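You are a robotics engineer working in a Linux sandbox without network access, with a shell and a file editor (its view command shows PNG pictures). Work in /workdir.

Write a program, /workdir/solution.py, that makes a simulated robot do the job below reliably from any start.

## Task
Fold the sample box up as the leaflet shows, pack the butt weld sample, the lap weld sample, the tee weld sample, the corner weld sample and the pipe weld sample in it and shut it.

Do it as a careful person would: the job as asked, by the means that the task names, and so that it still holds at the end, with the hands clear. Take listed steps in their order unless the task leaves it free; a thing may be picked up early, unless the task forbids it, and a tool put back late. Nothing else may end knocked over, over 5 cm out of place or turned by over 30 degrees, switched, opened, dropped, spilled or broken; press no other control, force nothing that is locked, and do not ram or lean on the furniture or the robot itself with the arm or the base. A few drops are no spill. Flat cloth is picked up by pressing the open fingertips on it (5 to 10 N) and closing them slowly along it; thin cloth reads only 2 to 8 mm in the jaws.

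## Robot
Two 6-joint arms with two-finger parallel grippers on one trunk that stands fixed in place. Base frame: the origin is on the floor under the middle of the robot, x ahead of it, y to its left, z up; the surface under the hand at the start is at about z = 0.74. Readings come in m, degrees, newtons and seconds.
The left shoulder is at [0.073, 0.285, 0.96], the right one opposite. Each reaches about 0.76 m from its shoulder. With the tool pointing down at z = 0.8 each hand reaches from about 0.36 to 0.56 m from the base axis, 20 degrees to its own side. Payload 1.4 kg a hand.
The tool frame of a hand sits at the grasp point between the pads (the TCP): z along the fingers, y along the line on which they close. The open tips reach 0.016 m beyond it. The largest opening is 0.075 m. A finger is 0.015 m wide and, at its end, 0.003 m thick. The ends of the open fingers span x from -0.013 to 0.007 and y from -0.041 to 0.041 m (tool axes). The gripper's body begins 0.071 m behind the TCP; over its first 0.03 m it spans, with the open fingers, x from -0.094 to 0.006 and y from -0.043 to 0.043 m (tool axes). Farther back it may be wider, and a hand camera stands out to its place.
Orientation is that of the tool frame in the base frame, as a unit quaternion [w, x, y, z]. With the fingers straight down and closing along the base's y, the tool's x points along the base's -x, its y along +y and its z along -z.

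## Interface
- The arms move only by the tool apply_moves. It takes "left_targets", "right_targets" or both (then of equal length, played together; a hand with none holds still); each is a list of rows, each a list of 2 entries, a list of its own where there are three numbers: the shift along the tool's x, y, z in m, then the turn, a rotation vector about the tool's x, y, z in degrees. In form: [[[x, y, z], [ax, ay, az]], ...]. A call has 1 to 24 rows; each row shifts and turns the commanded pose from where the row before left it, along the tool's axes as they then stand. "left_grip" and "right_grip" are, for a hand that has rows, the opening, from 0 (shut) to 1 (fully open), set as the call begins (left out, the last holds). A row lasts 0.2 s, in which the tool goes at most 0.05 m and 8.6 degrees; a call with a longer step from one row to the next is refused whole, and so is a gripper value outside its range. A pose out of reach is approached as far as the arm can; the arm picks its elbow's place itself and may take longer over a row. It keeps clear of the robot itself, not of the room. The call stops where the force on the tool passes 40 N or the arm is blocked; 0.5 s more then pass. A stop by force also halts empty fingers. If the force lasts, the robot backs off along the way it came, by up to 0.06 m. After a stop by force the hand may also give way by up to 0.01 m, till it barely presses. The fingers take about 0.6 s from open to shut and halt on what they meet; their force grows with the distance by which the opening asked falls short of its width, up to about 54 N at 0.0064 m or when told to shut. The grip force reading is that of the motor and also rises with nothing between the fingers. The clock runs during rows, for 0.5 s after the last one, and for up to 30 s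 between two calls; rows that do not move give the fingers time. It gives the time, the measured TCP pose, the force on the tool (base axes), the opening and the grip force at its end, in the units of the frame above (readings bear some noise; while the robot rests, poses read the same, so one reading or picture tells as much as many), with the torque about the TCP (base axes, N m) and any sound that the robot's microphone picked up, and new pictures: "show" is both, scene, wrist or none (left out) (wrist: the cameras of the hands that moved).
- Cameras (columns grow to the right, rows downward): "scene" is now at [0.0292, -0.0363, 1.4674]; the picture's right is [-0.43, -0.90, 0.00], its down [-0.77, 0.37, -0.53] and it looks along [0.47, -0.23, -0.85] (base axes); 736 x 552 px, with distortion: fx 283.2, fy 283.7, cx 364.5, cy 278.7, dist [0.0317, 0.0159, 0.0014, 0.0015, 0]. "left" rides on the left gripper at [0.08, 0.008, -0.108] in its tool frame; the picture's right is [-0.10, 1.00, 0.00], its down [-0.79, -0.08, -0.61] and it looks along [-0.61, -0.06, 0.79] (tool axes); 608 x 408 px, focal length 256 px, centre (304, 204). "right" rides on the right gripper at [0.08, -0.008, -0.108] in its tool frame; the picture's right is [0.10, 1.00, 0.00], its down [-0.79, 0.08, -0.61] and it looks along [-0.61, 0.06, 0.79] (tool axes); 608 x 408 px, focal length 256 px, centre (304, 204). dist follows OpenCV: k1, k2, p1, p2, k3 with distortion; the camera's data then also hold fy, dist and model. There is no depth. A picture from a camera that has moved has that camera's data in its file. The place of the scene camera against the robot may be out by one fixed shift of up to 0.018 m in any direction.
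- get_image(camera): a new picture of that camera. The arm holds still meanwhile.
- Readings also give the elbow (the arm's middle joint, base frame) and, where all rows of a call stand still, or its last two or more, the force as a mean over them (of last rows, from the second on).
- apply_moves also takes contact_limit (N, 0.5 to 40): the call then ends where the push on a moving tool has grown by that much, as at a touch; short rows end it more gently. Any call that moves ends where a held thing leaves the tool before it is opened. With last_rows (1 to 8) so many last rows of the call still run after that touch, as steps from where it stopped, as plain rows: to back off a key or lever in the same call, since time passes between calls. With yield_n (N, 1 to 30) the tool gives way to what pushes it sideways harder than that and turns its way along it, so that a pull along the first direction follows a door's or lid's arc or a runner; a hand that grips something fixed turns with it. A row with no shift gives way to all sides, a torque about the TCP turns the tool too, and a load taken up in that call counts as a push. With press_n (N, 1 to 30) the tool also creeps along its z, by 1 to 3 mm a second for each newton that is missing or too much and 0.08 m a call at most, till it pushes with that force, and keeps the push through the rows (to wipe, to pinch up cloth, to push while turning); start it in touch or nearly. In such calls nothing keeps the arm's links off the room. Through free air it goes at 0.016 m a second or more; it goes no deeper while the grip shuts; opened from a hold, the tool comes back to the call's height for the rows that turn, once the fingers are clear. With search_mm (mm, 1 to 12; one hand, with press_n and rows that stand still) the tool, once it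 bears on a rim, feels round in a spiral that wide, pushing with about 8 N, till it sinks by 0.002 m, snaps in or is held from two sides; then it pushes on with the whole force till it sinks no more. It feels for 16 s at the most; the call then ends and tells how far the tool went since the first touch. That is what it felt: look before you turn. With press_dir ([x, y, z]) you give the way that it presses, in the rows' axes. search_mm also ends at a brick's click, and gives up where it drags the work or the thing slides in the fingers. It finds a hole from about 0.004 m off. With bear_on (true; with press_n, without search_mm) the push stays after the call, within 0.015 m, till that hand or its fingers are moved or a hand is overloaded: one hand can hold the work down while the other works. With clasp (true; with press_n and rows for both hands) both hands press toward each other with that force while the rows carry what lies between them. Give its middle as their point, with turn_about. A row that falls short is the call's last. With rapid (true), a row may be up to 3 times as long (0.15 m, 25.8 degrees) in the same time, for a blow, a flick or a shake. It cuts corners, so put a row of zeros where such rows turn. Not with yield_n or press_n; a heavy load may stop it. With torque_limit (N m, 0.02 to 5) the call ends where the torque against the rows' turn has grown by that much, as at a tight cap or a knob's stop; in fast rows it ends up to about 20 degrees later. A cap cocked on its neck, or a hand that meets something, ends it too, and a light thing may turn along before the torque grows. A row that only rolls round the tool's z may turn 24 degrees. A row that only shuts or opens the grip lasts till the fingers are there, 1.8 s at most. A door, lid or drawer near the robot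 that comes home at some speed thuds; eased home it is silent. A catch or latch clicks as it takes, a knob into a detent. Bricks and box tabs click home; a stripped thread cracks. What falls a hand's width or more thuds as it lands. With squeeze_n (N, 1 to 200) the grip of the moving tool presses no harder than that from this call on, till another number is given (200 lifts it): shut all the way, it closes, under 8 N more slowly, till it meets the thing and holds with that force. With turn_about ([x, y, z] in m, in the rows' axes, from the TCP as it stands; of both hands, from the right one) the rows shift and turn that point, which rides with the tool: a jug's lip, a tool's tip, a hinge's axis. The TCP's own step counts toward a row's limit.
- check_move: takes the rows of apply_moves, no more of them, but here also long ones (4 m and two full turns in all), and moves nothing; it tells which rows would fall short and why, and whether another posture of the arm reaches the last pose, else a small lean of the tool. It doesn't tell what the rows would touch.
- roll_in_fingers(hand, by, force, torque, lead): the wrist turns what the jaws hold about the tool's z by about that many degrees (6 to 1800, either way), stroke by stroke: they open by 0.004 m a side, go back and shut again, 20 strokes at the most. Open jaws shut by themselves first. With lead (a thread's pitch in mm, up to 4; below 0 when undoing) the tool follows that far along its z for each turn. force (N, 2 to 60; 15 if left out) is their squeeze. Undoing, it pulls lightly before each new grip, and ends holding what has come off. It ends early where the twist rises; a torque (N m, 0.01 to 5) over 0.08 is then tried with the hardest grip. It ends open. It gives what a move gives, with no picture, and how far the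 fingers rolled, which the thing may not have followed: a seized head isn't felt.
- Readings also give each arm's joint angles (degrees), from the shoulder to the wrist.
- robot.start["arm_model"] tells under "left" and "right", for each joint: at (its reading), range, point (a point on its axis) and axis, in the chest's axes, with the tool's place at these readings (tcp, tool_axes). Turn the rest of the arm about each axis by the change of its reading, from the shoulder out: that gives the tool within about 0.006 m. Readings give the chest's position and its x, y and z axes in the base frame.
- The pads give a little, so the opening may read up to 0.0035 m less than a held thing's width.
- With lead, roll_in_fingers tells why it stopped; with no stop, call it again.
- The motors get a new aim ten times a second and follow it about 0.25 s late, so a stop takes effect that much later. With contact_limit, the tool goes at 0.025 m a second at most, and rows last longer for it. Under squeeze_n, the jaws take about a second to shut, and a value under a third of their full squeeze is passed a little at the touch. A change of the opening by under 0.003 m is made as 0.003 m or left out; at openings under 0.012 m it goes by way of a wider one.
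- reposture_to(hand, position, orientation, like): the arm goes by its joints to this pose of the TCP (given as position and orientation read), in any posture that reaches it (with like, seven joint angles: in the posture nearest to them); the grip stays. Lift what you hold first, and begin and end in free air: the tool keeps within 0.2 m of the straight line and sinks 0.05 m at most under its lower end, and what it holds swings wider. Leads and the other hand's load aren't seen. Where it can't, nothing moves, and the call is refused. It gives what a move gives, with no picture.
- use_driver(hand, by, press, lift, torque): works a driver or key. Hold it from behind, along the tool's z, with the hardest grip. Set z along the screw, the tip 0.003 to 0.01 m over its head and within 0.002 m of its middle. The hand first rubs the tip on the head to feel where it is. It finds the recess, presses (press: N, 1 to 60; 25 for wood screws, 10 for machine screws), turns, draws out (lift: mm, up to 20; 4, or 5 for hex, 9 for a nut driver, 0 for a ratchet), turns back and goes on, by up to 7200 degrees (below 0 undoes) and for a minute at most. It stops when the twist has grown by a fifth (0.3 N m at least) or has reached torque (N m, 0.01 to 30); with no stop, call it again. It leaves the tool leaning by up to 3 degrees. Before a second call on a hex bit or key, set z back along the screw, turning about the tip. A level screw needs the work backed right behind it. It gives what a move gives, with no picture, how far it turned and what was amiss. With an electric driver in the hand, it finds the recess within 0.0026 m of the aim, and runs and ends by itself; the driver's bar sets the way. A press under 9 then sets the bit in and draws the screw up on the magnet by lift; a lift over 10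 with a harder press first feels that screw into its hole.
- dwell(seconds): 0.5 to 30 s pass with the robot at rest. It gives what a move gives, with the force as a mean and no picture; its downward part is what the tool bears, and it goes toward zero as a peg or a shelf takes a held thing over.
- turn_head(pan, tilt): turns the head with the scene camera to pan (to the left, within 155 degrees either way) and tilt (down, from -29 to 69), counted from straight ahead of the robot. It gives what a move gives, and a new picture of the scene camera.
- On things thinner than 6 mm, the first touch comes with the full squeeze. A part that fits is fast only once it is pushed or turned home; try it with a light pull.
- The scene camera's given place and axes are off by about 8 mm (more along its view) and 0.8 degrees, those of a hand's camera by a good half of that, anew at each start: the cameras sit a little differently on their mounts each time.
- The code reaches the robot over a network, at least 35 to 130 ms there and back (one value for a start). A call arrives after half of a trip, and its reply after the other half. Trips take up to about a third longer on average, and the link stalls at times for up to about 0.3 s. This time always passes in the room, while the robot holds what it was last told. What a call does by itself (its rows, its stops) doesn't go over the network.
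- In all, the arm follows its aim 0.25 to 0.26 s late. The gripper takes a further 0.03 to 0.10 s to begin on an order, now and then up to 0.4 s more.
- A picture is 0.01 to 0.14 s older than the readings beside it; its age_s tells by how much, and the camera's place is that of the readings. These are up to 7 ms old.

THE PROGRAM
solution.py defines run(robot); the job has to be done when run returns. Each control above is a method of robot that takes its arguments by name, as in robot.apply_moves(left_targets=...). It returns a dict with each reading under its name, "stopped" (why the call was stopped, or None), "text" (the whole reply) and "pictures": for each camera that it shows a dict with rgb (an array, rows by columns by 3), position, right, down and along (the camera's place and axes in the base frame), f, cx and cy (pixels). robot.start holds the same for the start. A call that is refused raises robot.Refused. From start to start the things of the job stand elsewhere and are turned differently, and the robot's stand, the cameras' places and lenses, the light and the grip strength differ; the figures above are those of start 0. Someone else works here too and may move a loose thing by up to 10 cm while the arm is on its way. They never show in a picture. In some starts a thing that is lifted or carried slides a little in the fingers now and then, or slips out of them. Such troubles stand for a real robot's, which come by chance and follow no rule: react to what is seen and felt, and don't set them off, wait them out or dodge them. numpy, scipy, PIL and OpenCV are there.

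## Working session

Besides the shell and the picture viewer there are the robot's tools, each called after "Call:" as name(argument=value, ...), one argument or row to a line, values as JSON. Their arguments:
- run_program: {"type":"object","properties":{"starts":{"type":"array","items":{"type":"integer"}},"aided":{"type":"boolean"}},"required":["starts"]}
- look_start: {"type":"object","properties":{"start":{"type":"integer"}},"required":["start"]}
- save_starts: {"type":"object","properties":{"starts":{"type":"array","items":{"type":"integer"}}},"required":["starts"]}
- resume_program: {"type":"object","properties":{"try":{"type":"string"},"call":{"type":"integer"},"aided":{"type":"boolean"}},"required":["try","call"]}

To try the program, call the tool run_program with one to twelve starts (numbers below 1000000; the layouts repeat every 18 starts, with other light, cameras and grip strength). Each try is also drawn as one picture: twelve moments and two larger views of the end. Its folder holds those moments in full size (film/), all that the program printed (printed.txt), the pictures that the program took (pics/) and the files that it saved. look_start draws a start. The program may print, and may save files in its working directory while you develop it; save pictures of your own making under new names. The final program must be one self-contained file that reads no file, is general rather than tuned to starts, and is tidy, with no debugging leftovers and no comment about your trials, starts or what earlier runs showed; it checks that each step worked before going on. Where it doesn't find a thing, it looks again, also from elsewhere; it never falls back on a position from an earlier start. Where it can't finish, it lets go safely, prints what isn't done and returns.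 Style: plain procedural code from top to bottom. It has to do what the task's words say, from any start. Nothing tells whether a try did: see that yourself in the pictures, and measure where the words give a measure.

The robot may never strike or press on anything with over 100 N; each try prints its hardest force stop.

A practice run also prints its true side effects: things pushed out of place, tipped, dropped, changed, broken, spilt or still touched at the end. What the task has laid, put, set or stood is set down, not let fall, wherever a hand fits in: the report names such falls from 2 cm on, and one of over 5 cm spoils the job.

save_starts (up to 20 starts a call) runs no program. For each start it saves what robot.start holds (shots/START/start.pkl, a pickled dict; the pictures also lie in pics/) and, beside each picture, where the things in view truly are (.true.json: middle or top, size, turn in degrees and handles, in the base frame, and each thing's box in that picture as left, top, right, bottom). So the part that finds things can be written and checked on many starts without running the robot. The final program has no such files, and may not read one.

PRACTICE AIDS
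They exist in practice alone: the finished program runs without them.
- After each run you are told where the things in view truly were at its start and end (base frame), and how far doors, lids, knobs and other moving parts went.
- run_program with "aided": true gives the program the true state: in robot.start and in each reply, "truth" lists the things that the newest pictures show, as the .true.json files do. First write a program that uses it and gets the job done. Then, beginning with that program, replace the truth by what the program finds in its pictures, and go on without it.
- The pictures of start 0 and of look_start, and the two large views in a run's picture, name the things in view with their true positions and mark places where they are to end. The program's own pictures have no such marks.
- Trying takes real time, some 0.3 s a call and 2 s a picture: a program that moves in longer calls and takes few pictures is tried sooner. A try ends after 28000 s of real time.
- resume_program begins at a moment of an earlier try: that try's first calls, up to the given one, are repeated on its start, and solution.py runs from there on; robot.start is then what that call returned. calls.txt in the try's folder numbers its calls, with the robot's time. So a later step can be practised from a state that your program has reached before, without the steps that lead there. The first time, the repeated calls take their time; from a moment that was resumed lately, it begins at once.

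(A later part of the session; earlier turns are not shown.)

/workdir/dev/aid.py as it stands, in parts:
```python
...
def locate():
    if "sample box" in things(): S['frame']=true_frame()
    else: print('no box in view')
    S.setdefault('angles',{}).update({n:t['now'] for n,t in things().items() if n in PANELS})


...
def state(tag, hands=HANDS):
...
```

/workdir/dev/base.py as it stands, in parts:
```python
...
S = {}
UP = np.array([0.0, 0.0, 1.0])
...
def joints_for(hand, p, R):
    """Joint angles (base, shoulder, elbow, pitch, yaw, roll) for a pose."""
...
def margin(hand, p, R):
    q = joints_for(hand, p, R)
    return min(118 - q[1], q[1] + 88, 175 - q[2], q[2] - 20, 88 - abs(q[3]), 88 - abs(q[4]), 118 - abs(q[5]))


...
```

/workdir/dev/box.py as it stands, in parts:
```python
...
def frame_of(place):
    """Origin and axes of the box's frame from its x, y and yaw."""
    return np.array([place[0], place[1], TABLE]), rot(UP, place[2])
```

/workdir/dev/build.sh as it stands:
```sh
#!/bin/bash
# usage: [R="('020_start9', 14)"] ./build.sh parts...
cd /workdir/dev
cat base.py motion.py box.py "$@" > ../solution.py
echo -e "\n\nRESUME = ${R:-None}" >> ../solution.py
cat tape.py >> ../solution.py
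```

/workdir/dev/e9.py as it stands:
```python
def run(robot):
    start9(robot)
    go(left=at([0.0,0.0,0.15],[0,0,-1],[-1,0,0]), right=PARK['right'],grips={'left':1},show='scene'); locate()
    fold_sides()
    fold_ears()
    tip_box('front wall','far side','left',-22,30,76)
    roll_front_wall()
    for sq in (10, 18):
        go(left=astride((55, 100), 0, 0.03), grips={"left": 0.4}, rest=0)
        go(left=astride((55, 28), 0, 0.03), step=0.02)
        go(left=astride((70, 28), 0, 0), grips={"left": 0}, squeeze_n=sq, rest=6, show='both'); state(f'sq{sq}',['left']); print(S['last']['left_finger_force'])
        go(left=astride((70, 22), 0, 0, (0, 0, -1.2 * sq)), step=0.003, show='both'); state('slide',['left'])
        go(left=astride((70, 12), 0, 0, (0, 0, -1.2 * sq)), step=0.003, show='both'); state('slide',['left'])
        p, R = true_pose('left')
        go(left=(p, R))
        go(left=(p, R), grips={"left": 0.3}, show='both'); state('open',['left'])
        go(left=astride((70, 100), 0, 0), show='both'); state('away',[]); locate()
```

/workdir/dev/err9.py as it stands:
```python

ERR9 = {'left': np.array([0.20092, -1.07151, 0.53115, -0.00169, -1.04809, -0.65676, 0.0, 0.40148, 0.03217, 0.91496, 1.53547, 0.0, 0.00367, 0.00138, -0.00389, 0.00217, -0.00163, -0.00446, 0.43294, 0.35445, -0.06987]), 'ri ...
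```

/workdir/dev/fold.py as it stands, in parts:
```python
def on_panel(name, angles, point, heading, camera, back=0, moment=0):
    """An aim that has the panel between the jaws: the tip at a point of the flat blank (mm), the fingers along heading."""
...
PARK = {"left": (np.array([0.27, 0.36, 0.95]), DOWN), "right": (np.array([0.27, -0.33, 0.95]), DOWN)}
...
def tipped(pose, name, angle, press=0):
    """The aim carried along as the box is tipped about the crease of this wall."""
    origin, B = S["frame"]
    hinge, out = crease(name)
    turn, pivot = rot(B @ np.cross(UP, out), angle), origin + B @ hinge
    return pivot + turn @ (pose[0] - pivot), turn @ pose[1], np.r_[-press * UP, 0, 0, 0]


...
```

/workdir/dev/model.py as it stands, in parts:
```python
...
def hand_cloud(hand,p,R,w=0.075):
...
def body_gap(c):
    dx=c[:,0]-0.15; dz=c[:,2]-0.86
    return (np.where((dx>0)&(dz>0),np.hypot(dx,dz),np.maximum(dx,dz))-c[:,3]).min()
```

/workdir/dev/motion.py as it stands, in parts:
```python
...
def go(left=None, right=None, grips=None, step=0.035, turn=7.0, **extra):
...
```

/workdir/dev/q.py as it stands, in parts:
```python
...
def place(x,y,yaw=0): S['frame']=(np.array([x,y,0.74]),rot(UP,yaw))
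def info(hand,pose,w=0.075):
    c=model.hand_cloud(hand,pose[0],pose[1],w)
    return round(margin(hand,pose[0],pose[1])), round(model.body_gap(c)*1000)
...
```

```bash
cd /workdir/dev; cat q.py model.py tp.py calib.py t3.py dry.py e7.py t.py; ./p.sh 40; ls ../runs | tail -5; du -sh ../runs; df -h /workdir | tail -1
```

```text
from base import *
import model
exec(open('motion.py').read()); exec(open('box.py').read()); exec(open('fold.py').read())
def place(x,y,yaw=0): S['frame']=(np.array([x,y,0.74]),rot(UP,yaw))
def info(hand,pose,w=0.075):
    c=model.hand_cloud(hand,pose[0],pose[1],w)
    return round(margin(hand,pose[0],pose[1])), round(model.body_gap(c)*1000)
def box_points(angles,skip=()):
    out={}
    for n in PANELS:
        if n in skip: continue
        P=outline(n,angles); c=P.mean(0); pts=[]
        for a,b in zip(P,np.roll(P,-1,0)):
            for s in np.linspace(0,1,int(np.linalg.norm(b-a)/0.006)+2):
                for f in (1,0.8,0.6,0.4,0.2): pts.append(c+(a+(b-a)*s-c)*f)
        out[n]=S['frame'][0]+np.array(pts)@S['frame'][1].T
    return out
def near(hand,pose,w,angles,skip=(),lim=0.02):
    c=model.hand_cloud(hand,pose[0],pose[1],w); res={}
    for n,P in box_points(angles,skip).items():
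        D=model.cdist(c[:,:3],P)-c[:,3:]
        if D.min()<lim: res[n]=round(D.min()*1000)
    t=(c[:,2]-c[:,3]).min()-0.74
    return (*info(hand,pose,w),res)
from base import *
def arm_points(hand,p,R):
    q=joints_for(hand,p,R)
    a,sh,el,pi_,yaw,roll=np.radians(q)
    b=np.array([0.06,0.3 if hand=='left' else -0.3,0.96]); e=np.array([np.cos(a),np.sin(a),0])
    s=b+0.02*e; E=s+0.264*(np.sin(sh)*e+np.cos(sh)*UP)
    W=p-0.1663*R[:,2]-0.044*R[:,0]
    pit=pi_+sh+el-np.pi/2
    d=np.cos(pit)*e-np.sin(pit)*UP; n=np.sin(pit)*e+np.cos(pit)*UP
    return s,E,W-0.074*d,W,d,n

from scipy.spatial.distance import cdist
def _finger(sign,w):
    pts=[]
    for z,x0,t in [(0.016,-0.009,0.003),(0.006,-0.019,0.005),(-0.004,-0.029,0.0075),(-0.014,-0.039,0.010),(-0.024,-0.048,0.013),(-0.034,-0.058,0.016),(-0.044,-0.07,0.02),(-0.055,-0.092,0.026),(-0.071,-0.092,0.026)]:
        for x in np.linspace(x0,0.005,max(2,int((0.005-x0)/0.01)+1)):
            for y in (0,t): pts.append([x,sign*(w/2+y),z,0])
    return pts
def hand_cloud(hand,p,R,w=0.075):
    pts=_finger(1,w)+_finger(-1,w)
    for z in (-0.075,-0.095):
        for x in np.linspace(-0.094,0.006,9):
            for y in np.linspace(-0.047,0.047,9): pts.append([x,y,z,0])
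    for z in np.arange(-0.11,-0.2,-0.02): pts.append([-0.044,0,z,0.03])
    s=0.008 if hand=='left' else -0.008
    pts.append([0.08,s,-0.108,0.022])
    for x in np.arange(-0.01,0.07,0.012): pts.append([x,s*(x+0.044)/0.124,-0.108,0.006])
    pts=np.array(pts); pts[:,:3]=p+pts[:,:3]@R.T
    sh,E,P,W,d,n=arm_points(hand,p,R)
    ex=[np.r_[W+n*t,r] for t,r in ((0.0,0.032),(0.03,0.036),(0.055,0.042))]+[np.r_[P,0.04],np.r_[(P+W)/2+0.03*n,0.035]]
    ex+=[np.r_[P+(E-P)*t,0.04] for t in np.linspace(0.1,1,8)]
    return np.vstack([pts,ex])
def gap(a,b):
    D=cdist(a[:,:3],b[:,:3])-a[:,3:]-b[:,3]
    return D.min(),np.unravel_index(D.argmin(),D.shape)
def body_gap(c):
    dx=c[:,0]-0.15; dz=c[:,2]-0.86
    return (np.where((dx>0)&(dz>0),np.hypot(dx,dz),np.maximum(dx,dz))-c[:,3]).min()
import pickle,json,glob,sys
from base import *
def tape(run):
    return pickle.load(open(f'/workdir/runs/{run}/tape.pkl','rb'))
def shots(run,names=('left','right')):
    st,calls=tape(run); out=[]
    for i,(n,r) in enumerate(calls):
        if isinstance(r,dict):
            for k,c in (r.get('pictures') or {}).items():
                if k in names: out.append((i+1,k,c,r))
    return out
def sheet(ims,cols,path,scale=1):
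    ims=[cv2.resize(i,None,fx=scale,fy=scale,interpolation=cv2.INTER_AREA if scale<1 else cv2.INTER_CUBIC) if scale!=1 else i for i in ims]
    h=max(i.shape[0] for i in ims); w=max(i.shape[1] for i in ims)
    rows=(len(ims)+cols-1)//cols
    W=np.zeros((rows*h,cols*w,3),np.uint8)
    for k,i in enumerate(ims): W[k//cols*h:k//cols*h+i.shape[0],k%cols*w:k%cols*w+i.shape[1]]=i
    cv2.imwrite(path,W)
def bgr(c): return np.ascontiguousarray(c['rgb'][:,:,::-1])
def label(im,t): cv2.putText(im,str(t),(4,18),0,0.6,(0,0,255),2); return im
if __name__=='__main__':
    run=sys.argv[1]; sel=sys.argv[2:]
    sh=shots(run,('left','right','scene'))
    ims=[label(bgr(c),f'{i}{k[0]}') for i,k,c,r in sh if f'{i}{k[0]}' in sel]
    if not ims: print(' '.join(f'{i}{k[0]}' for i,k,c,r in sh))
    else: sheet(ims,2 if len(ims)<=4 else 3,'/workdir/v/a.png',1 if len(ims)<=4 else 0.75)


CARD = 0.0026
# Marks on the flat blank, in mm: u runs across it, v from the lid to the front wall. Each is mirrored in u.
FLAT_MARKS = [
    ("crease", [(91.4, -66), (91.4, 66)]), ("crease", [(87, -137), (87, -255)]),
    ("crease", [(0, 74), (86, 74)]), ("crease", [(0, -74), (86, -74)]), ("crease", [(0, -127.1), (84, -127.1)]),
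    ("crease", [(0, -265.1), (80, -265.1)]), ("crease", [(98, 70.6), (140, 70.6)]), ("crease", [(98, -70.6), (140, -70.6)]),
    ("slit", [(93, 75), (93, 124)]), ("slit", [(93, -75), (93, -124)]), ("slot", [(35, 66.4), (66, 66.4)]),
    ("edge", [(144.8, 68), (144.8, -68)]), ("edge", [(131.3, -186), (131.3, -242.5), (89, -259)]),
    ("edge", [(82, -269), (70, -309.3), (0, -309.3)]), ("edge", [(131, -129.4), (97, -129.4)]),
    ("edge", [(90, -135.5), (104, -142), (118, -158)]), ("edge", [(97, 129.4), (131, 129.4)]),
    ("edge", [(0, 183), (30, 183)]), ("edge", [(36, 185.2), (65, 185.2)])]


def frame_of(place):
    """Origin and axes of the box's frame from its x, y and yaw."""
    return np.array([place[0], place[1], TABLE]), rot(UP, place[2])


def flat_marks(step=0.006):
    points, normals, kinds = [], [], []
    for kind, line in FLAT_MARKS:
        line = np.array(line) / 1000
        for a, b in zip(line, line[1:]):
            n, along = max(1, round(np.linalg.norm(b - a) / step)), unit(b - a)
            for s in (np.arange(n) + 0.5) / n:
                for mirror in ([1, 1, 1], [-1, 1, 1]):
                    points.append(np.r_[a + (b - a) * s, CARD] * mirror)
                    normals.append(np.array([-along[1], along[0], 0]) * mirror)
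                    kinds.append(kind)
    return np.array(points), np.array(normals), np.array(kinds)


def prepare(picture):
    """The picture's log brightness, and a mask of what is neither card nor wood."""
    if "log" not in picture:
        rgb = picture["rgb"].astype(np.float32)
        warmth = cv2.GaussianBlur((rgb[..., 0] - rgb[..., 2]) / (rgb.sum(2) + 1), (0, 0), 1)
        cold = (warmth < 0.5 * np.percentile(warmth, 70)).astype(np.uint8)
        picture["log"] = np.log(rgb.mean(2) + 8)
        picture["hidden"] = cv2.dilate(cv2.morphologyEx(cold, cv2.MORPH_OPEN, np.ones((9, 9))), np.ones((5, 5)))
    return picture


def match_flat(cam, place, reach):
    """Seek each mark across its line, up to reach (mm) away. Gives points, pixels, pixel normals and weights."""
    origin, B = frame_of(place)
    points, normals, kinds = flat_marks()
    P, N = origin + points @ B.T, normals @ B.T
    T = np.cross(UP, N)
    across = np.arange(-2 * round(1.3 * reach + 8), 2 * round(1.3 * reach + 8) + 1) / 2
    grid = P[:, None, None] + N[:, None, None] * across[:, None, None] / 1000 + T[:, None, None] * np.linspace(-0.003, 0.003, 5)[:, None]
    rows_cols = project(cam, grid).T[::-1].reshape(2, *grid.shape[:3])
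    profile = map_coordinates(cam["log"], rows_cols, order=1, mode="nearest").mean(2)
    hidden = map_coordinates(cam["hidden"], rows_cols, order=0, cval=1).max(2).astype(float)
    hidden = gaussian_filter1d(hidden, 4, axis=1) > 0.05

    def valley(sigma):
        return gaussian_filter1d(profile, 2 * sigma, axis=1, order=2) * 4 * sigma ** 2

    faint = valley(3.5 if reach > 4 else 2.2)
    faces_camera = ((cam["position"] - P) * N).sum(1) > 0.02
    drop = -gaussian_filter1d(profile, 1.5, axis=1, order=1) * 50 * faces_camera[:, None]
    response = np.select([(kinds == k)[:, None] for k in ("crease", "slit", "slot")],
                         [np.tanh(faint / 0.025), 2 * np.tanh(valley(1) / 0.1), 2 * np.tanh(valley(2) / 0.12)], 1.5 * np.tanh(drop / 2))
    response[hidden] = 0
    best = (response * np.exp(-0.5 * (across / reach) ** 2) * (abs(across) < 1.3 * reach)).argmax(1).clip(1, len(across) - 2)
    before, peak, after = (response[np.arange(len(best)), best + k] for k in (-1, 0, 1))
    shift = across[best] + 0.5 * np.clip(0.5 * (before - after) / np.minimum(before - 2 * peak + after, -1e-6), -2, 2)
    good = (peak > 0.25) & ~hidden[:, len(across) // 2]
    found = P[good] + N[good] * shift[good, None] / 1000
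    pixels = project(cam, found)
    tangent = project(cam, found + 0.002 * T[good]) - pixels
    return points[good], pixels, tangent[:, ::-1] * [1, -1] / np.linalg.norm(tangent, axis=1)[:, None], peak[good]


def misses(cam, place, match):
    origin, B = frame_of(place)
    return ((project(cam, origin + match[0] @ B.T) - match[1]) * match[2]).sum(1)


def softened(cam, place, match, scale):
    miss = misses(cam, place, match) / scale
    return np.sqrt(match[3]) * np.sign(miss) * np.sqrt(np.log1p(miss ** 2))


def nudged(cam, x):
    """The camera shifted by x[:3] (m) and turned by x[3:] (deg) about a point 0.15 m ahead of it."""
    R, ahead = cv2.Rodrigues(np.radians(x[3:]))[0], 0.15 * np.asarray(cam["along"])
    return dict(cam, position=cam["position"] + x[:3] + ahead - R @ ahead, **{k: R @ cam[k] for k in ("right", "down", "along")})


def align_flat(cam, place, spread, reaches, start=np.zeros(6)):
    """Move the camera till the blank's marks fit its picture. Gives the fit's strength, its share of good marks and the match."""
    x, spread = start, np.repeat(spread, 3)
    for reach in reaches:
        match = match_flat(nudged(cam, x), place, reach)
        x = least_squares(lambda y: np.r_[softened(nudged(cam, y), place, match, max(1, reach / 4)), y / spread],
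                          x, x_scale=spread, ftol=1e-4).x
    close = abs(misses(nudged(cam, x), place, match)) < 1
    return match[3][close].sum(), close.sum() / max(len(close), 1), match


def fingertip_pixels(hand, replies):
    """Where the tips show, from the median of pictures taken at one opening."""
    light = np.median([np.exp(r["pictures"][hand]["log"]) for r in replies], axis=0).astype(np.float32)
    cam = camera_on(hand, replies[0]["pictures"][hand], np.zeros(3), np.eye(3), np.zeros(21))
    width = np.mean([r[hand + "_width"] for r in replies])
    tips = np.array([[0.005, side * (width / 2 + 0.0015), 0.016] for side in (-1, 1)])
    pixels = []
    for x, y in project(cam, tips).round().astype(int):
        patch = cv2.resize(light[y - 20:y + 30, x - 20:x + 20], None, fx=4, fy=4, interpolation=cv2.INTER_CUBIC)
        patch = cv2.GaussianBlur(patch, (0, 0), 2)
        labels = cv2.connectedComponents((patch < (np.median(patch[:20]) + np.percentile(patch[-30:], 15)) / 2).astype(np.uint8))[1]
        finger = labels == np.bincount(labels[-1][labels[-1] > 0], minlength=2).argmax()
        top = np.argmax(finger.sum(1) >= 8)
        pixels.append([x - 20.4 + np.nonzero(finger[top + 4:top + 16])[1].mean() / 4, y - 20.5 + top / 4])
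    return tips, np.array(pixels)


def fit_arm(hand, views, tips, place, free):
    """Fit the arm's errors, and the blank's place as far as free allows, to the matched views."""
    spread = np.r_[ARM_SPREAD, free]

    def residuals(x):
        errors, moved = x[:21], place + x[21:]
        parts = [0.25 * softened(hand_camera(hand, r, errors), moved, match, 1) for r, match in views]
        cam = camera_on(hand, views[0][0]["pictures"][hand], np.zeros(3), np.eye(3), errors)
        parts += [(project(cam, points) - pixels).ravel() / 0.5 for points, pixels in tips]
        return np.concatenate(parts + [x / spread])

    x = least_squares(residuals, np.r_[S["errors"][hand], 0, 0, 0], x_scale=spread, ftol=1e-5).x
    S["errors"][hand] = x[:21]
    return place + x[21:]
from q import *
place(0.335,0.14)
base={'far side':89,'near side':89,'far front ear':90,'far back ear':83,'near front ear':90,'near back ear':83,'front wall':90,'wall top':85,'inner wall':95}
hold=astride((70,25),0,0); H=model.hand_cloud('left',hold[0],hold[1],0.01)
for name,m in (('far wing',1),('near wing',-1)):
  for b in (35,50,70):
    for head in (0,15,30):
      for cam in (-1,1):
        out=[]
        for a in (0,40,80,120,152):
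            ang=dict(base,**{'back wall':b,name:a})
            g=on_panel(name,ang,(116*m,-222),90+head*m,cam)
            mg,body,res=near('right',g,0.003,ang,skip=(name,),lim=0.005)
            out.append(f"{mg}/{body}/{round(1000*model.gap(H,model.hand_cloud('right',g[0],g[1],0.003))[0])}{res if res else ''}")
        print(name,b,head,cam,' '.join(out))
import sys,pickle,json,importlib.util,numpy as np
import model,os; os.environ["DRY"]="1"
spec=importlib.util.spec_from_file_location('sol','/workdir/solution.py'); m=importlib.util.module_from_spec(spec); spec.loader.exec_module(m)
s=int(sys.argv[1])
W={'left':0.075,'right':0.075}
class R:
    Refused=ValueError
    start=pickle.load(open(f'/workdir/shots/{s}/start.pkl','rb'))
    start['truth']=json.load(open(f'/workdir/shots/{s}/pics/000_scene.true.json'))['things']
    n=0
    def __getattr__(self,n):
        def f(**k):
            self.n+=1
            for h in W:
                if h+'_grip' in k: W[h]=0.075*k[h+'_grip']
                p,Rm=m.S['cmd'][h]; x,y,z,w=m.Rot.from_matrix(Rm).as_quat()
                self.start[h+'_position']=list(p); self.start[h+'_orientation']=[w,x,y,z]
            if all(m.margin(h,*m.S['cmd'][h])>-50 for h in W):
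                c={h:model.hand_cloud(h,*m.S['cmd'][h],W[h]) for h in W}
                g,kk=model.gap(c['left'],c['right']); b=[model.body_gap(c[h]) for h in W]
                if g<0.02 or min(b)<0.018: print('call',self.n,'arm gap',round(g,3),kk,'body',np.round(b,3))
            return self.start
        return f
m.state=lambda *a,**k: None
m.run(R())
def run(robot):
    begin(robot)
    S['frame']=true_frame()
    robot.turn_head(pan=0,tilt=65)
    PL=(np.array([0.25,0.42,0.95]),DOWN); PR=(np.array([0.25,-0.42,0.95]),DOWN)
    go(left=PL,right=PR,show='scene')
    D=[0,0,-1]
    L=[([0,0.13,0.10],D,[-1,0,0]),([0.0,0.0,0.10],D,[-1,0,0]),([-0.03,-0.08,0.10],[0,-.3,-1],[-1,0,0]),([0.11,0.0,0.05],D,[0,1,0]),([0.11,0.0,0.05],[0.6,0,-1],[0,1,0]),
       ([-0.065,0.0,0.05],D,[0,1,0]),([-0.08,0.0,0.05],[-0.5,-0.4,-1],[0,1,0]),([0.0,0.05,0.05],[0,-0.6,-1],[0,1,0]),([0.0,0.05,0.05],[0,-0.6,-1],[-1,0,0]),([0.05,0.1,0.05],D,[-1,-0.6,0]),([0.05,0.0,0.05],[0.6,0,-1],[-1,0,0]),([0,0.13,0.10],D,[-1,0,0])]
    for a in L: go(left=at(*a),show='wrist',rest=4)
    go(left=PL)
    L=[([0,-0.25,0.10],D,[-1,0,0]),([0.0,-0.15,0.10],D,[-1,0,0]),([-0.02,-0.05,0.10],[0,.3,-1],[-1,0,0]),([0.08,-0.2,0.05],D,[0,-1,0]),([0.1,-0.2,0.05],[0.6,0,-1],[0,-1,0]),
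       ([-0.06,-0.2,0.05],D,[0,-1,0]),([-0.06,-0.2,0.05],[-0.3,0.4,-1],[0,-1,0]),([0.0,-0.1,0.05],[0,0.6,-1],[0,-1,0]),([0.0,-0.05,0.05],[0,0.6,-1],[-1,0,0]),([0.02,-0.22,0.05],D,[-1,0.2,0]),([0.05,-0.2,0.05],[0.6,0,-1],[-1,0,0]),([0,-0.25,0.10],D,[-1,0,0])]
    for a in L: go(right=at(*a),show='wrist',rest=4)
    go(right=PR,show='scene')
import sys,time,pickle
from tp import *
exec(open('calib.py').read())
import rect
for run in ('024_start9','024_start15'):
    o,B=rect.frame_of(run); place=np.array([o[0],o[1],np.degrees(np.arctan2(B[1,0],B[0,0]))])
    S['errors']={h:np.zeros(21) for h in HANDS}
    for hand in HANDS:
        t0=time.time()
        views=[]
        for i,k,c,r in shots(run,(hand,)):
            prepare(c); cam=hand_camera(hand,r)
            if not views:
                res=[align_flat(cam,place,[0.02,4],(22,14,9,6,4,2.5,2.5),np.array([a,b,0,0,0,0])) for a,b in ((0,0),(.015,.015),(-.015,.015),(.015,-.015),(-.015,-.015))]
                print([ (int(a),round(b,2)) for a,b,_ in res])
                st,sh,m=max(res,key=lambda t:t[0])
            else: st,sh,m=align_flat(cam,place,[0.008,2],(10,6,4,2.5,2.5))
            print(int(st),round(sh,2),end='; ')
            views.append((r,m)); fit_arm(hand,views,[],place,[1e-5,1e-5,1e-3])
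        tips=[fingertip_pixels(hand,[v[0] for v in views])]
        for rep in range(2):
            fit_arm(hand,views,tips,place,[1e-5,1e-5,1e-3])
            views=[(r,match_flat(hand_camera(hand,r),place,2.5)) for r,_ in views]
        e=S['errors'][hand]
        print('\n',run,hand,round(time.time()-t0),'dq',np.round(e[:6],1),'sag',np.round(e[6:12],2),'t',np.round(e[12:18]*1000,1),np.round(e[18:],2))
        print('  miss',[round(float(np.median(abs(misses(hand_camera(hand,r),place,m)))),2) for r,m in views])
    pickle.dump(S['errors'],open(f'err_{run}.pkl','wb'))
=========== resumed at 148
[sq10] #151 t=344.8 box=[329 145 741] yaw=0 tilt=0 | Fbe=83  Ffe=90  Fside=88  frontW=90  innerW=108  Nbe=83  Nfe=90  Nside=90  top=70
      l tip=[-4.3 68.  25.7] aim=[-2. 70. 28.] rot=[0.2 0.6 0.3] F=[-0.9 -0.1  1.2] w=0.0102 m=55
6.8
[slide] #152 t=346.6 box=[330 145 741] yaw=0 tilt=0 | Fbe=83  Ffe=90  Fside=88  frontW=90  innerW=108  Nbe=83  Nfe=90  Nside=88  top=70
      l tip=[-4.3 68.7 16.7] aim=[-2. 70. 22.] rot=[0.3 0.5 0.1] F=[-0.2  0.1 10.2] w=0.0105 m=54
[slide] #153 t=348.4 box=[330 145 741] yaw=0 tilt=0 | Fbe=83  Ffe=90  Fside=88  frontW=90  innerW=109  Nbe=83  Nfe=90  Nside=88  top=70
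      l tip=[-4.5 68.4  7.3] aim=[-2. 70. 12.] rot=[0.3 0.5 0.1] F=[ 1.3  0.8 10.6] w=0.0105 m=54
[open] #155 t=351.6 box=[331 143 741] yaw=0 tilt=0 | Fbe=83  Ffe=90  Fside=88  frontW=90  innerW=109  Nbe=83  Nfe=90  Nside=88  top=70
      l tip=[-1.6 64.7  9.5] aim=[-5. 68.  7.] rot=[-0.2 -0.2  0.2] F=[ 0.3  0.1 -0.5] w=0.0221 m=54
[away] #156 t=353.2 box=[331 143 741] yaw=0 tilt=0 | Fbe=83  Ffe=90  Fside=88  frontW=90  innerW=109  Nbe=83  Nside=88  top=70
[sq18] #159 t=359.1 box=[331 140 741] yaw=0 tilt=0 | Fbe=83  Ffe=90  Fside=88  frontW=90  innerW=110  Nbe=83  Nfe=90  Nside=88  top=70
      l tip=[-3.4 67.5 25.8] aim=[-2. 70. 28.] rot=[0.1 0.6 0.2] F=[0.7 0.5 2.1] w=0.0088 m=54
26.3
[slide] #160 t=361.6 box=[331 140 741] yaw=0 tilt=0 | Fbe=83  Ffe=90  Fside=89  frontW=90  innerW=102  Nbe=83  Nfe=90  Nside=89  top=78
      l tip=[-3.2 68.3 23.5] aim=[-2. 70. 22.] rot=[0.4 0.6 0.2] F=[-0.6 -0.4 25.7] w=0.0088 m=55
[slide] #161 t=363.4 box=[331 140 741] yaw=0 tilt=0 | Fbe=83  Ffe=90  Fside=89  frontW=90  innerW=100  Nbe=83  Nfe=90  Nside=89  top=80 || heard: click, click
      l tip=[-5.1 68.7 18.1] aim=[-2. 70. 12.] rot=[0.6 1.2 0.2] F=[ 0.5  0.1 29.9] w=0.0092 m=55
[open] #163 t=367.1 box=[332 139 741] yaw=0 tilt=0 | Fbe=83  Ffe=90  Fside=89  frontW=90  innerW=100  Nbe=83  Nside=89  top=79
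      l tip=[-1.3 65.3 22.5] aim=[-5. 69. 18.] rot=[-0.6 -0.7  0.2] F=[-1.1  0.5 -0.3] w=0.0228 m=55
[away] #164 t=368.7 box=[332 139 741] yaw=0 tilt=0 | Fbe=83  Ffe=90  Fside=89  frontW=90  innerW=100  Nbe=83  Nside=89  top=79
038_start9
039_start9
040_start9
041_start9
042_start9
2.1G	../runs
/dev/vda        252G  3.5G   78G   5% /
```

View /workdir/start0/pics/000_scene.png

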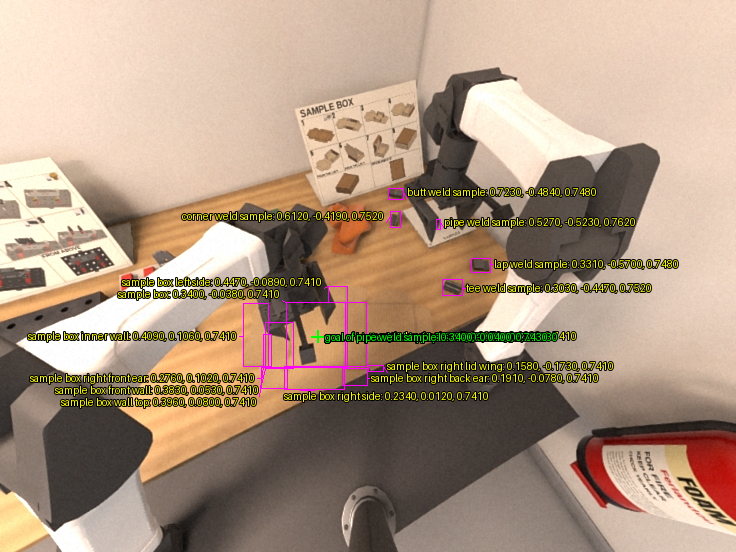

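```bash
cd /workdir/dev; cat > t4.py <<'E'
from q import *
place(0.335,0.14)
for hand,name in (('left','far side'),('right','near side'),('left','near side'),('right','far side')):
  m, h = (1 if name == "far side" else -1), (1 if hand == "left" else -1)
  for cam in (-1,1):
    for lean in (-30,-15,0,15,30):
      out=[]
      g=on_panel(name,{name:88},(112*m,20),90+90*m+lean*m,cam)
      for a in (0,30,60,88):
        t=tipped(g,'back wall',a)
        c=model.hand_cloud(hand,t[0],t[1],0.003)
        out.append(f"{info(hand,t,0.003)}z{round(1000*((c[:,2]-c[:,3]).min()-0.74))}")
      if min(info(hand,tipped(g,'back wall',a),0.003)[0] for a in (0,30,60,88))>0: print(hand,name,cam,lean,np.round(g[1][:,2],2),np.round(g[1][:,0],2),' '.join(out))
E
python3 t4.py
```

```text
(no output)
```

```bash
cd /workdir/dev; sed -i 's/if min(info.*>0: print/if info(hand,g,0.003)[0]>0: print/' t4.py; python3 t4.py
```

```text
left far side -1 -30 [-0.03  0.5  -0.87] [0.02 0.87 0.5 ] (17, 206)z17 (-33, 99)z21 (-62, 63)z-48 (-87, 46)z-115
left far side -1 -15 [-0.03  0.26 -0.97] [0.01 0.97 0.26] (31, 232)z19 (-20, 131)z50 (-49, 78)z4 (-74, 48)z-83
left far side -1 0 [-0.03  0.   -1.  ] [0. 1. 0.] (41, 233)z22 (6, 204)z61 (-38, 98)z48 (-62, 57)z-39
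left far side -1 15 [-0.03 -0.26 -0.97] [-0.01  0.97 -0.26] (49, 233)z20 (21, 234)z64 (-28, 121)z78 (-49, 73)z14
left far side -1 30 [-0.03 -0.5  -0.87] [-0.02  0.87 -0.5 ] (43, 233)z19 (32, 236)z66 (-15, 156)z88 (-38, 93)z56
left far side 1 -15 [-0.03  0.26 -0.97] [-0.01 -0.97 -0.26] (6, 233)z20 (-17, 217)z62 (-57, 107)z26 (-82, 59)z-32
left far side 1 0 [-0.03  0.   -1.  ] [-0. -1. -0.] (14, 233)z22 (-6, 234)z63 (-44, 132)z64 (-69, 78)z-2
left far side 1 15 [-0.03 -0.26 -0.97] [ 0.01 -0.97  0.26] (20, 232)z19 (2, 236)z65 (-24, 182)z89 (-56, 101)z34
left far side 1 30 [-0.03 -0.5  -0.87] [ 0.02 -0.87  0.5 ] (26, 231)z17 (9, 234)z66 (-12, 238)z90 (-44, 126)z72
right near side -1 -30 [ 0.03  0.5  -0.87] [ 0.02 -0.87 -0.5 ] (74, 42)z19 (44, 43)z37 (-20, 3)z-9 (-76, 4)z-55
right near side -1 -15 [ 0.03  0.26 -0.97] [ 0.01 -0.97 -0.26] (48, 42)z20 (57, 43)z62 (18, 42)z26 (-58, -6)z-32
left near side -1 15 [ 0.03 -0.26 -0.97] [-0.01 -0.97  0.26] (12, 42)z19 (-16, 53)z65 (-39, 54)z89 (-54, 42)z34
left near side -1 30 [ 0.03 -0.5  -0.87] [-0.02 -0.87  0.5 ] (16, 42)z17 (-5, 56)z66 (-30, 64)z90 (-47, 47)z72
left near side 1 -30 [ 0.03  0.5  -0.87] [-0.02  0.87  0.5 ] (37, 42)z17 (-3, 43)z21 (-49, 12)z-48 (-78, -28)z-118
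left near side 1 -15 [ 0.03  0.26 -0.97] [-0.01  0.97  0.26] (49, 42)z19 (12, 42)z50 (-32, 42)z3 (-68, -28)z-83
left near side 1 0 [ 0.03  0.   -1.  ] [0. 1. 0.] (37, 43)z22 (26, 42)z61 (-15, 42)z48 (-59, -14)z-39
left near side 1 15 [ 0.03 -0.26 -0.97] [ 0.01  0.97 -0.26] (26, 42)z20 (39, 43)z64 (0, 41)z78 (-50, 17)z13
left near side 1 30 [ 0.03 -0.5  -0.87] [ 0.02  0.87 -0.5 ] (18, 42)z19 (44, 55)z66 (15, 42)z88 (-29, 41)z56
right far side 1 -30 [-0.03  0.5  -0.87] [-0.02 -0.87 -0.5 ] (15, 158)z19 (44, 216)z37 (11, 168)z-9 (-51, 154)z-55
```

```bash
cd /workdir/dev; cat > t5.py <<'E'
from q import *
import itertools
res={}
def score(hand,gs,w=0.003):
    m=min(margin(hand,g[0],g[1]) for g in gs)
    if m<0: return (round(m),0,0)
    cs=[model.hand_cloud(hand,g[0],g[1],w) for g in gs]
    return round(m), round(1000*min(model.body_gap(c) for c in cs)), round(1000*(min((c[:,2]-c[:,3]).min() for c in cs)-0.74))
for x,y,yaw in ((0.335,0.14,0),(0.37,0.14,0),(0.37,0.06,0),(0.35,0.06,0),(0.35,0.1,15),(0.35,0.1,-15),(0.37,0.14,-15)):
  place(x,y,yaw)
  for b in (28,40):
    line=f'{x,y,yaw} b={b}'
    for name,m in (('far wing',1),('near wing',-1)):
      best=[]
      for head,cam in itertools.product((0,10,20,30),(-1,1)):
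        gs=[on_panel(name,{'back wall':b,name:a},(116*m,-222),90+head*m,cam) for a in (0,30,60,90,120,152)]
        gs.append(on_panel(name,{'back wall':b},(116*m,-222),90+head*m,cam,0.05))
        s=score('right',gs); best.append((min(s[0],s[1],s[2]-15),head,cam,s))
      line+=f' | {name} {max(best)[1:]}'
    best=[]
    for head,cam in itertools.product((-60,-45,-30,-15,0,15,30),(-1,1)):
        gs=[on_panel('flap',{'back wall':b,'flap':a,'lid':-a/8},(0,-282),90+head,cam) for a in (0,30,60,90,108)]
        s=score('right',gs); best.append((min(s[0],s[1],s[2]-15),head,cam,s))
    print(line,'| flap',sorted(best)[-1][1:],sorted(best)[-2][1:])
E
python3 t5.py
```

```text
(0.335, 0.14, 0) b=28 | far wing (10, 1, (10, 127, 64)) | near wing (0, -1, (-33, 0, 0)) | flap (-15, 1, (24, 56, 72)) (-30, 1, (13, 32, 71))
(0.335, 0.14, 0) b=40 | far wing (10, 1, (10, 135, 92)) | near wing (30, -1, (-7, 0, 0)) | flap (-30, 1, (15, 47, 104)) (-45, 1, (9, 22, 103))
(0.37, 0.14, 0) b=28 | far wing (10, 1, (6, 161, 64)) | near wing (10, -1, (-15, 0, 0)) | flap (-15, 1, (23, 90, 72)) (-30, 1, (21, 67, 71))
(0.37, 0.14, 0) b=40 | far wing (10, 1, (5, 169, 92)) | near wing (30, -1, (-7, 0, 0)) | flap (-30, 1, (17, 76, 104)) (-45, 1, (15, 56, 103))
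(0.37, 0.06, 0) b=28 | far wing (10, 1, (-18, 0, 0)) | near wing (30, 1, (-8, 0, 0)) | flap (-30, 1, (26, 67, 71)) (-15, 1, (25, 90, 72))
(0.37, 0.06, 0) b=40 | far wing (10, 1, (-13, 0, 0)) | near wing (30, -1, (-22, 0, 0)) | flap (-30, 1, (29, 76, 104)) (-15, 1, (16, 106, 105))
(0.35, 0.06, 0) b=28 | far wing (10, 1, (-11, 0, 0)) | near wing (30, 1, (-9, 0, 0)) | flap (-15, 1, (25, 70, 72)) (-30, 1, (22, 47, 71))
(0.35, 0.06, 0) b=40 | far wing (10, 1, (-7, 0, 0)) | near wing (20, -1, (-21, 0, 0)) | flap (-30, 1, (25, 59, 104)) (-15, 1, (16, 90, 105))
(0.35, 0.1, 15) b=28 | far wing (10, 1, (-26, 0, 0)) | near wing (30, 1, (0, -6, 65)) | flap (-45, 1, (31, 100, 70)) (-30, 1, (26, 108, 71))
(0.35, 0.1, 15) b=40 | far wing (10, 1, (-20, 0, 0)) | near wing (30, 1, (-15, 0, 0)) | flap (-30, 1, (37, 106, 104)) (-45, 1, (31, 94, 103))
(0.35, 0.1, -15) b=28 | far wing (0, 1, (16, 83, 62)) | near wing (30, -1, (-1, 0, 0)) | flap (0, 1, (13, 18, 73)) (15, 1, (4, 46, 71))
(0.35, 0.1, -15) b=40 | far wing (10, 1, (24, 96, 92)) | near wing (10, -1, (-2, 0, 0)) | flap (-30, 1, (4, 28, 104)) (-15, -1, (1, 22, 104))
(0.37, 0.14, -15) b=28 | far wing (0, 1, (23, 103, 62)) | near wing (20, -1, (-7, 0, 0)) | flap (-15, 1, (8, 8, 72)) (0, 1, (5, 34, 73))
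(0.37, 0.14, -15) b=40 | far wing (10, 1, (28, 114, 92)) | near wing (0, -1, (3, -5, 93)) | flap (-30, -1, (4, 14, 99)) (-45, 1, (4, 9, 103))
```

```bash
cd /workdir/dev; cat > t6.py <<'E'
from q import *
import itertools
def sc(hand,g,w=0.003):
    q=joints_for(hand,g[0],g[1]); m=margin(hand,g[0],g[1])
    j=np.argmin([min(118-q[1],q[1]+88),min(175-q[2],q[2]-20),88-abs(q[3]),88-abs(q[4]),118-abs(q[5])])
    c=model.hand_cloud(hand,g[0],g[1],w)
    return f"{m:4.0f}{'sepyr'[j]}{1000*model.body_gap(c):<4.0f}"
import sys
x,y,yaw=map(float,sys.argv[1:4]); place(x,y,yaw)
for hand,name,m,cam in (('right','near wing',-1,-1),('right','near wing',-1,1),('right','far wing',1,1)):
  for head in (0,20):
    print(hand,name,'cam',cam,'head',head)
    for b,l in ((30,0),(40,0),(50,0),(55,10),(60,15)):
        print(f'  {b}+{l}:',' '.join(sc(hand,on_panel(name,{'back wall':b,'lid':l,name:a},(116*m,-222),90+head*m,cam)) for a in (0,30,60,90,120,152)))
E
python3 t6.py 0.36 0.14 0
```

```text
right near wing cam -1 head 0
  30+0:  -13r0       6e14     15e58     24e79     31e82     33y60  
  40+0:  -11r0      17e44     26e76     34e92     41e84     44e66  
  50+0:   -7r31     26r64     39e94     47e110    53e98     54e85  
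  55+10:   -2r61     30r76     54p99     50p120    48p125    49p115 
  60+15:    1r71     32r80     40p100    36p121    34p133    35p132 
right near wing cam -1 head 20
  30+0:  -27p-32     3e3      21e54     38e89     46y108    36y103 
  40+0:   -1e-25    16e30     35e74     51e106    50p121    44p116 
  50+0:    9r4      31e46     50e86     47p118    38p132    35p136 
  55+10:   10r31     41r57     40p89     26p121    18p133    18p144 
  60+15:   12r45     42p61     24p86      9p121    -0p134     3p144 
right near wing cam 1 head 0
  30+0:   23e-5     23e41     21e65     -6r76    -38r50    -53r45  
  40+0:   29e30     28e71     22r76     -9r76    -40r51    -50r57  
  50+0:   38e64     36e85     18r94    -13r79    -44r66    -46r71  
  55+10:   55e89     42r93     12r105   -19r101   -50r89    -40r91  
  60+15:   43p91     38r94      8r105   -23r118   -54r102   -36r102 
right near wing cam 1 head 20
  30+0:    3e-29     9e35     16r56     -4r76    -22r69    -41r82  
  40+0:   10e6      18e49     13r74    -10r82    -30r85    -52r93  
  50+0:   21e36     30e68      8r94    -15r101   -38r102   -61r111 
  55+10:   41e66     31r89      3r103   -23r121   -47r125   -52r131 
  60+15:   56e81     27r92     -2r104   -28r121   -53r129   -45r135 
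right far wing cam 1 head 0
  30+0:   29y224    30y235    31y256    32y251    30r208    -3r167 
  40+0:   40y229    41y237    42y257    43y255    32r218    -1r173 
  50+0:   41p238    40p244    43p263    49p262    35r228     2r182 
  55+10:   22p234    16e224    21p234    29p255    37p233     6r194 
  60+15:   -6e193    -6e189    -6e186    -4e188    21p233    10r200 
right far wing cam 1 head 20
  30+0:   -9p174    -1p193    29p250    52y254    39r196    15r139 
  40+0:   -8p182    -6e190    18p237    42p261    40r204    14r146 
  50+0:   -8p187    -7p190    -6e193    27p258    42r209    14r154 
  55+10:  -11p187   -12p185   -10p182    -6e180    29p209    16r160 
  60+15:  -14p184   -15p177   -14p171   -10p167     8p206    18r164 
```

```bash
cd /workdir/dev; cat > lid.py <<'E'


def holder(back=0, angle=89, press=0):
    p, R, _ = on_panel("near side", {"near side": angle}, (-112, 15), -32, 1, back)
    return p, R, np.r_[-press * UP, 0, 0, 0]


def bend_back_wall(top=66):
    go(left=holder(0.07), grips={"left": 0.5}, rest=0)
    go(left=holder(), step=0.02)
    go(left=holder(), grips={"left": 0}, squeeze_n=60, rest=4, show='scene'); state('grip',['left'])
    go(left=[tipped(holder(), "back wall", a, 2) for a in np.linspace(0, top, 9)[1:]], show='both'); state('tipped',['left'])
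    S["robot"].dwell(seconds=4)
    go(left=[tipped(holder(), "back wall", a) for a in np.linspace(top, 0, 9)[1:]], show='scene'); state('back',['left'])
    locate()


def carry(place):
    S["frame"] = frame_of(place)
    go(left=holder(), step=0.015, rest=1)
    go(left=holder(press=6), show='scene'); state('carried',['left'])
    locate()


def wing_grip(name, angle, back=0, wall=None):
    m = 1 if name == "far wing" else -1
    angles = {"back wall": S["angles"]["back wall"] if wall is None else wall, "lid": S["angles"]["lid"], name: angle}
    return on_panel(name, angles, (116 * m, -222), 90 + (10 if m > 0 else 0), m, back, angle / 900)


def fold_wing(name, first, top=152):
    p, R = wing_grip(name, 0)[0], wing_grip(name, first)[1]
    go(right=(p - 0.06 * R[:, 2], R), grips={"right": 0.7}, rest=0)
    go(right=(p, R), step=0.02, show='both'); state('at',['right'])
    go(right=wing_grip(name, first), grips={"right": 0}, squeeze_n=40, rest=4, show='both'); state('grip',['right'])
    go(right=[wing_grip(name, a) for a in np.linspace(first, top, 12)[1:]], turn=8.3, show='both'); state('over',['right'])
    S["robot"].dwell(seconds=4)
    go(right=[wing_grip(name, a) for a in np.linspace(top, 90, 5)[1:]], turn=8.3, rest=1)
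    go(right=wing_grip(name, 90), grips={"right": 0.3}, rest=2)
    go(right=wing_grip(name, 90, 0.08), show="both"); state('away',[])
    locate()


def flap_grip(angle, back=0):
    angles = {"back wall": S["angles"]["back wall"], "lid": S["angles"]["lid"] - angle / 8, "flap": angle}
    return on_panel("flap", angles, (0, -282), 62, 1, back, angle / 900)


def fold_flap(top=108):
    go(right=flap_grip(0, 0.07), grips={"right": 0.7}, rest=0)
    go(right=flap_grip(0), step=0.02, show='both'); state('at',['right'])
    go(right=flap_grip(0), grips={"right": 0}, squeeze_n=40, rest=4, show='both'); state('grip',['right'])
    go(right=[flap_grip(a) for a in np.linspace(0, top, 10)[1:]], turn=8.3, show='both'); state('over',['right'])
    S["robot"].dwell(seconds=4)
    go(right=[flap_grip(a) for a in np.linspace(top, 0.6 * top, 4)[1:]], turn=8.3, rest=1)
    go(right=flap_grip(0.6 * top), grips={"right": 0.4}, rest=2)
    go(right=flap_grip(0.6 * top, 0.07), show="both"); state('away',[])
    locate()
E
cp e9.py e11.py; cat >> e11.py <<'E'
    bend_back_wall()
    carry((0.36, 0.14, -8))
    fold_wing("far wing", 10)
    carry((0.365, 0.14, 4))
    fold_wing("near wing", 30)
    fold_flap()
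    go(right=PARK['right'], show='scene'); state('end',[])
E
R="('042_start9',164)" ./build.sh aid.py err9.py fold.py lid.py e11.py
```

```text
(no output)
```

Call:
resume_program(
  try="042_start9",
  call=164,
  aided=true,
)

```text
start 9: the program ran to its end; ended at 462 s after 35 calls; force stops 0; side effects: lab box right side is still touched; picture: runs/043_start9/film.png
truly, at the start (base frame, m): sample box middle [0.332, 0.153, 0.741], turned 178.0 degrees; butt weld sample middle [0.486, -0.196, 0.754], turned 4.0 degrees; sample box inside top [0.331, 0.151, 0.743], turned 178.0 degrees; lap weld sample middle [0.457, -0.309, 0.758], turned 74.0 degrees; tee weld sample middle [0.312, -0.214, 0.752], turned -38.0 degrees; corner weld sample middle [0.583, -0.265, 0.762], turned -3.0 degrees; pipe weld sample middle [0.293, -0.288, 0.752], turned 67.0 degrees; sample box lid flap middle [0.319, -0.134, 0.741], turned to 0.0 degrees (shut 90.0, open 0.0); sample box right back ear middle [0.209, 0.058, 0.741], turned to 0.0 degrees (shut 90.0, open 0.0); sample box back wall middle [0.327, 0.052, 0.741], turned to -0.0 degrees (shut 90.0, open 0.0); sample box right lid wing middle [0.216, -0.042, 0.741], turned to 0.0 degrees (shut 90.0, open 0.0); sample box right side middle [0.214, 0.158, 0.741], turned to -0.0 degrees (shut 90.0, open 0.0); sample box lid middle [0.323, -0.043, 0.741], turned to 0.0 degrees (shut 90.0, open 0.0); sample box left back ear middle [0.445, 0.048, 0.741], turned to 0.0 degrees (shut 90.0, open 0.0); sample box left lid wing middle [0.43, -0.051, 0.741], turned to 0.0 degrees (shut 90.0, open 0.0); sample box right front ear middle [0.218, 0.258, 0.741], turned to -0.0 degrees (shut 90.0, open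 0.0)
truly, at the end (base frame, m): sample box middle [0.36, 0.135, 0.742], turned -176.0 degrees; butt weld sample middle [0.486, -0.196, 0.754], turned 4.0 degrees; sample box inside top [0.36, 0.133, 0.743], turned -176.0 degrees; lap weld sample middle [0.457, -0.309, 0.758], turned 74.0 degrees; tee weld sample middle [0.31, -0.221, 0.752], turned -28.0 degrees; corner weld sample middle [0.583, -0.265, 0.762], turned -3.0 degrees; pipe weld sample middle [0.293, -0.288, 0.752], turned 67.0 degrees; sample box right side middle [0.269, 0.129, 0.768], turned to 90.0 degrees (shut 90.0, open 0.0); sample box inner wall middle [0.356, 0.202, 0.77], turned to 99.6 degrees (shut 90.0, open 0.0); sample box right back ear middle [0.303, 0.058, 0.768], turned to 84.6 degrees (shut 90.0, open 0.0); sample box front wall middle [0.355, 0.209, 0.768], turned to 89.6 degrees (shut 90.0, open 0.0); sample box wall top middle [0.355, 0.206, 0.795], turned to 79.5 degrees (shut 90.0, open 0.0); sample box back wall middle [0.367, 0.036, 0.75], turned to 18.7 degrees (shut 90.0, open 0.0); sample box left back ear middle [0.428, 0.065, 0.769], turned to 83.0 degrees (shut 90.0, open 0.0); sample box left side middle [0.452, 0.141, 0.768], turned to 88.7 degrees (shut 90.0, open 0.0); sample box right lid wing middle [0.284, -0.058, 0.8], turned to 84.8 degrees (shut 90.0, open 0.0)
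truly, parts that move: sample box lid flap turns from 90 (shut) to 0 (open) degrees: 0 at the start, -18.5 to 105.6 on the way, 60.2 at the end; sample box right back ear turns from 90 (shut) to 0 (open) degrees: 0 at the start, 0 to 87.7 on the way, 84.6 at the end; sample box back wall turns from 90 (shut) to 0 (open) degrees: -0 at the start, -0 to 63.7 on the way, 18.7 at the end; sample box right lid wing turns from 90 (shut) to 0 (open) degrees: 0 at the start, 0 to 145.9 on the way, 84.8 at the end; sample box right side turns from 90 (shut) to 0 (open) degrees: -0 at the start, -0 to 90.2 on the way, 90 at the end; sample box lid turns from 90 (shut) to 0 (open) degrees: 0 at the start, -1.9 to 1.5 on the way, -1 at the end; sample box left back ear turns from 90 (shut) to 0 (open) degrees: 0 at the start, 0 to 87.4 on the way, 83 at the end; sample box left lid wing turns from 90 (shut) to 0 (open) degrees: 0 at the start, 0 to 149.9 on the way, 86.8 at the end
-0.0926  0.7965] [  20.1655   20.4328  161.5757  -27.8836   59.3186 -118.0827]
!! out of reach right [ 0.2673 -0.0926  0.7965] [  20.1655   20.4328  161.5757  -27.8836   59.3186 -118.0827]
!! out of reach right [ 0.2673 -0.0926  0.7965] [  20.1655   20.4328  161.5757  -27.8836   59.3186 -118.0827]
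!! None ['right hand out of reach, approached as far as the arm can: row 5 (row 5: joint 6 at its end (1 is at the shoulder); short by 0.005 m and 3.0 degrees)']
[at] #184 t=420.1 box=[360 137 741] yaw=4 tilt=0 | backW=27  Fbe=83  Fside=89  flap=-6  frontW=90  innerW=100  lid=-2  Nbe=85  Nside=90  top=80 || right hand out of reach, approached as far as the arm can: row 5 (row 5: joint 6 at its end (1 is at the shoul
      r tip=[-111.  -210.3   70. ] aim=[-111. -210.   70.] rot=[0. 0. 0.] F=[ 0.8 -0.9  1.6] w=0.0524 m=2
[grip] #185 t=421.8 box=[360 136 741] yaw=4 tilt=0 | backW=28  Fbe=83  Fside=89  flap=-6  frontW=90  innerW=100  lid=-2  Nbe=85  Nside=90  Nwing=28  top=80
      r tip=[-110.3 -201.    76.9] aim=[-112. -202.   78.] rot=[-0.5 -1.   0. ] F=[ 0.6 -0.6  0.1] w=0.0024 m=5
[over] #186 t=427.3 box=[360 136 741] yaw=4 tilt=0 | backW=24  Fbe=83  Fside=89  Fwing=87  flap=-18  frontW=90  innerW=100  Nbe=85  Nside=90  Nwing=146  top=80
      r tip=[ -61.3 -203.8   73.3] aim=[ -61. -202.   77.] rot=[-0.6 -3.9  1.4] F=[-3.8 -3.2  2.2] w=0.0024 m=25
[away] #190 t=437.5 box=[360 135 742] yaw=4 tilt=0 | backW=24  Fbe=83  frontW=90  innerW=100  Nbe=85  Nside=90  Nwing=85  top=80
[at] #192 t=442.8 box=[360 136 742] yaw=4 tilt=0 | backW=24  Fwing=87  frontW=90  innerW=100  Nbe=85  Nside=90  Nwing=85  top=80
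      r tip=[  -1.2 -262.7   83.5] aim=[  -0. -263.   87.] rot=[-0.5 -0.   0.2] F=[-1.3 -0.6  1.1] w=0.052 m=29
[grip] #193 t=445.6 box=[360 136 742] yaw=4 tilt=0 | backW=24  Fwing=87  frontW=90  innerW=100  Nbe=85  Nside=90  Nwing=85  top=80
      r tip=[   0.7 -262.4   84.6] aim=[  -0. -263.   87.] rot=[-0.4 -0.2 -0.3] F=[-1.2 -2.2  1.1] w=0.002 m=29
[over] #194 t=450.3 box=[360 136 742] yaw=4 tilt=0 | backW=14  Fwing=87  flap=106  frontW=90  innerW=100  Nbe=85  Nside=90  Nwing=85  top=80
      r tip=[   2.7 -249.1   64.2] aim=[   0. -250.   64.] rot=[-0.9 -0.8  0.9] F=[-0.6 -2.9  0.8] w=0.002 m=49
[away] #198 t=459.6 box=[360 135 742] yaw=4 tilt=0 | backW=19  flap=60  frontW=90  innerW=100  Nbe=85  Nside=90  Nwing=85  top=80
[end] #199 t=462.0 box=[360 135 742] yaw=4 tilt=0 | backW=19  Fbe=83  Fside=89  frontW=90  innerW=100  Nbe=85  Nside=90  Nwing=85  top=80
```

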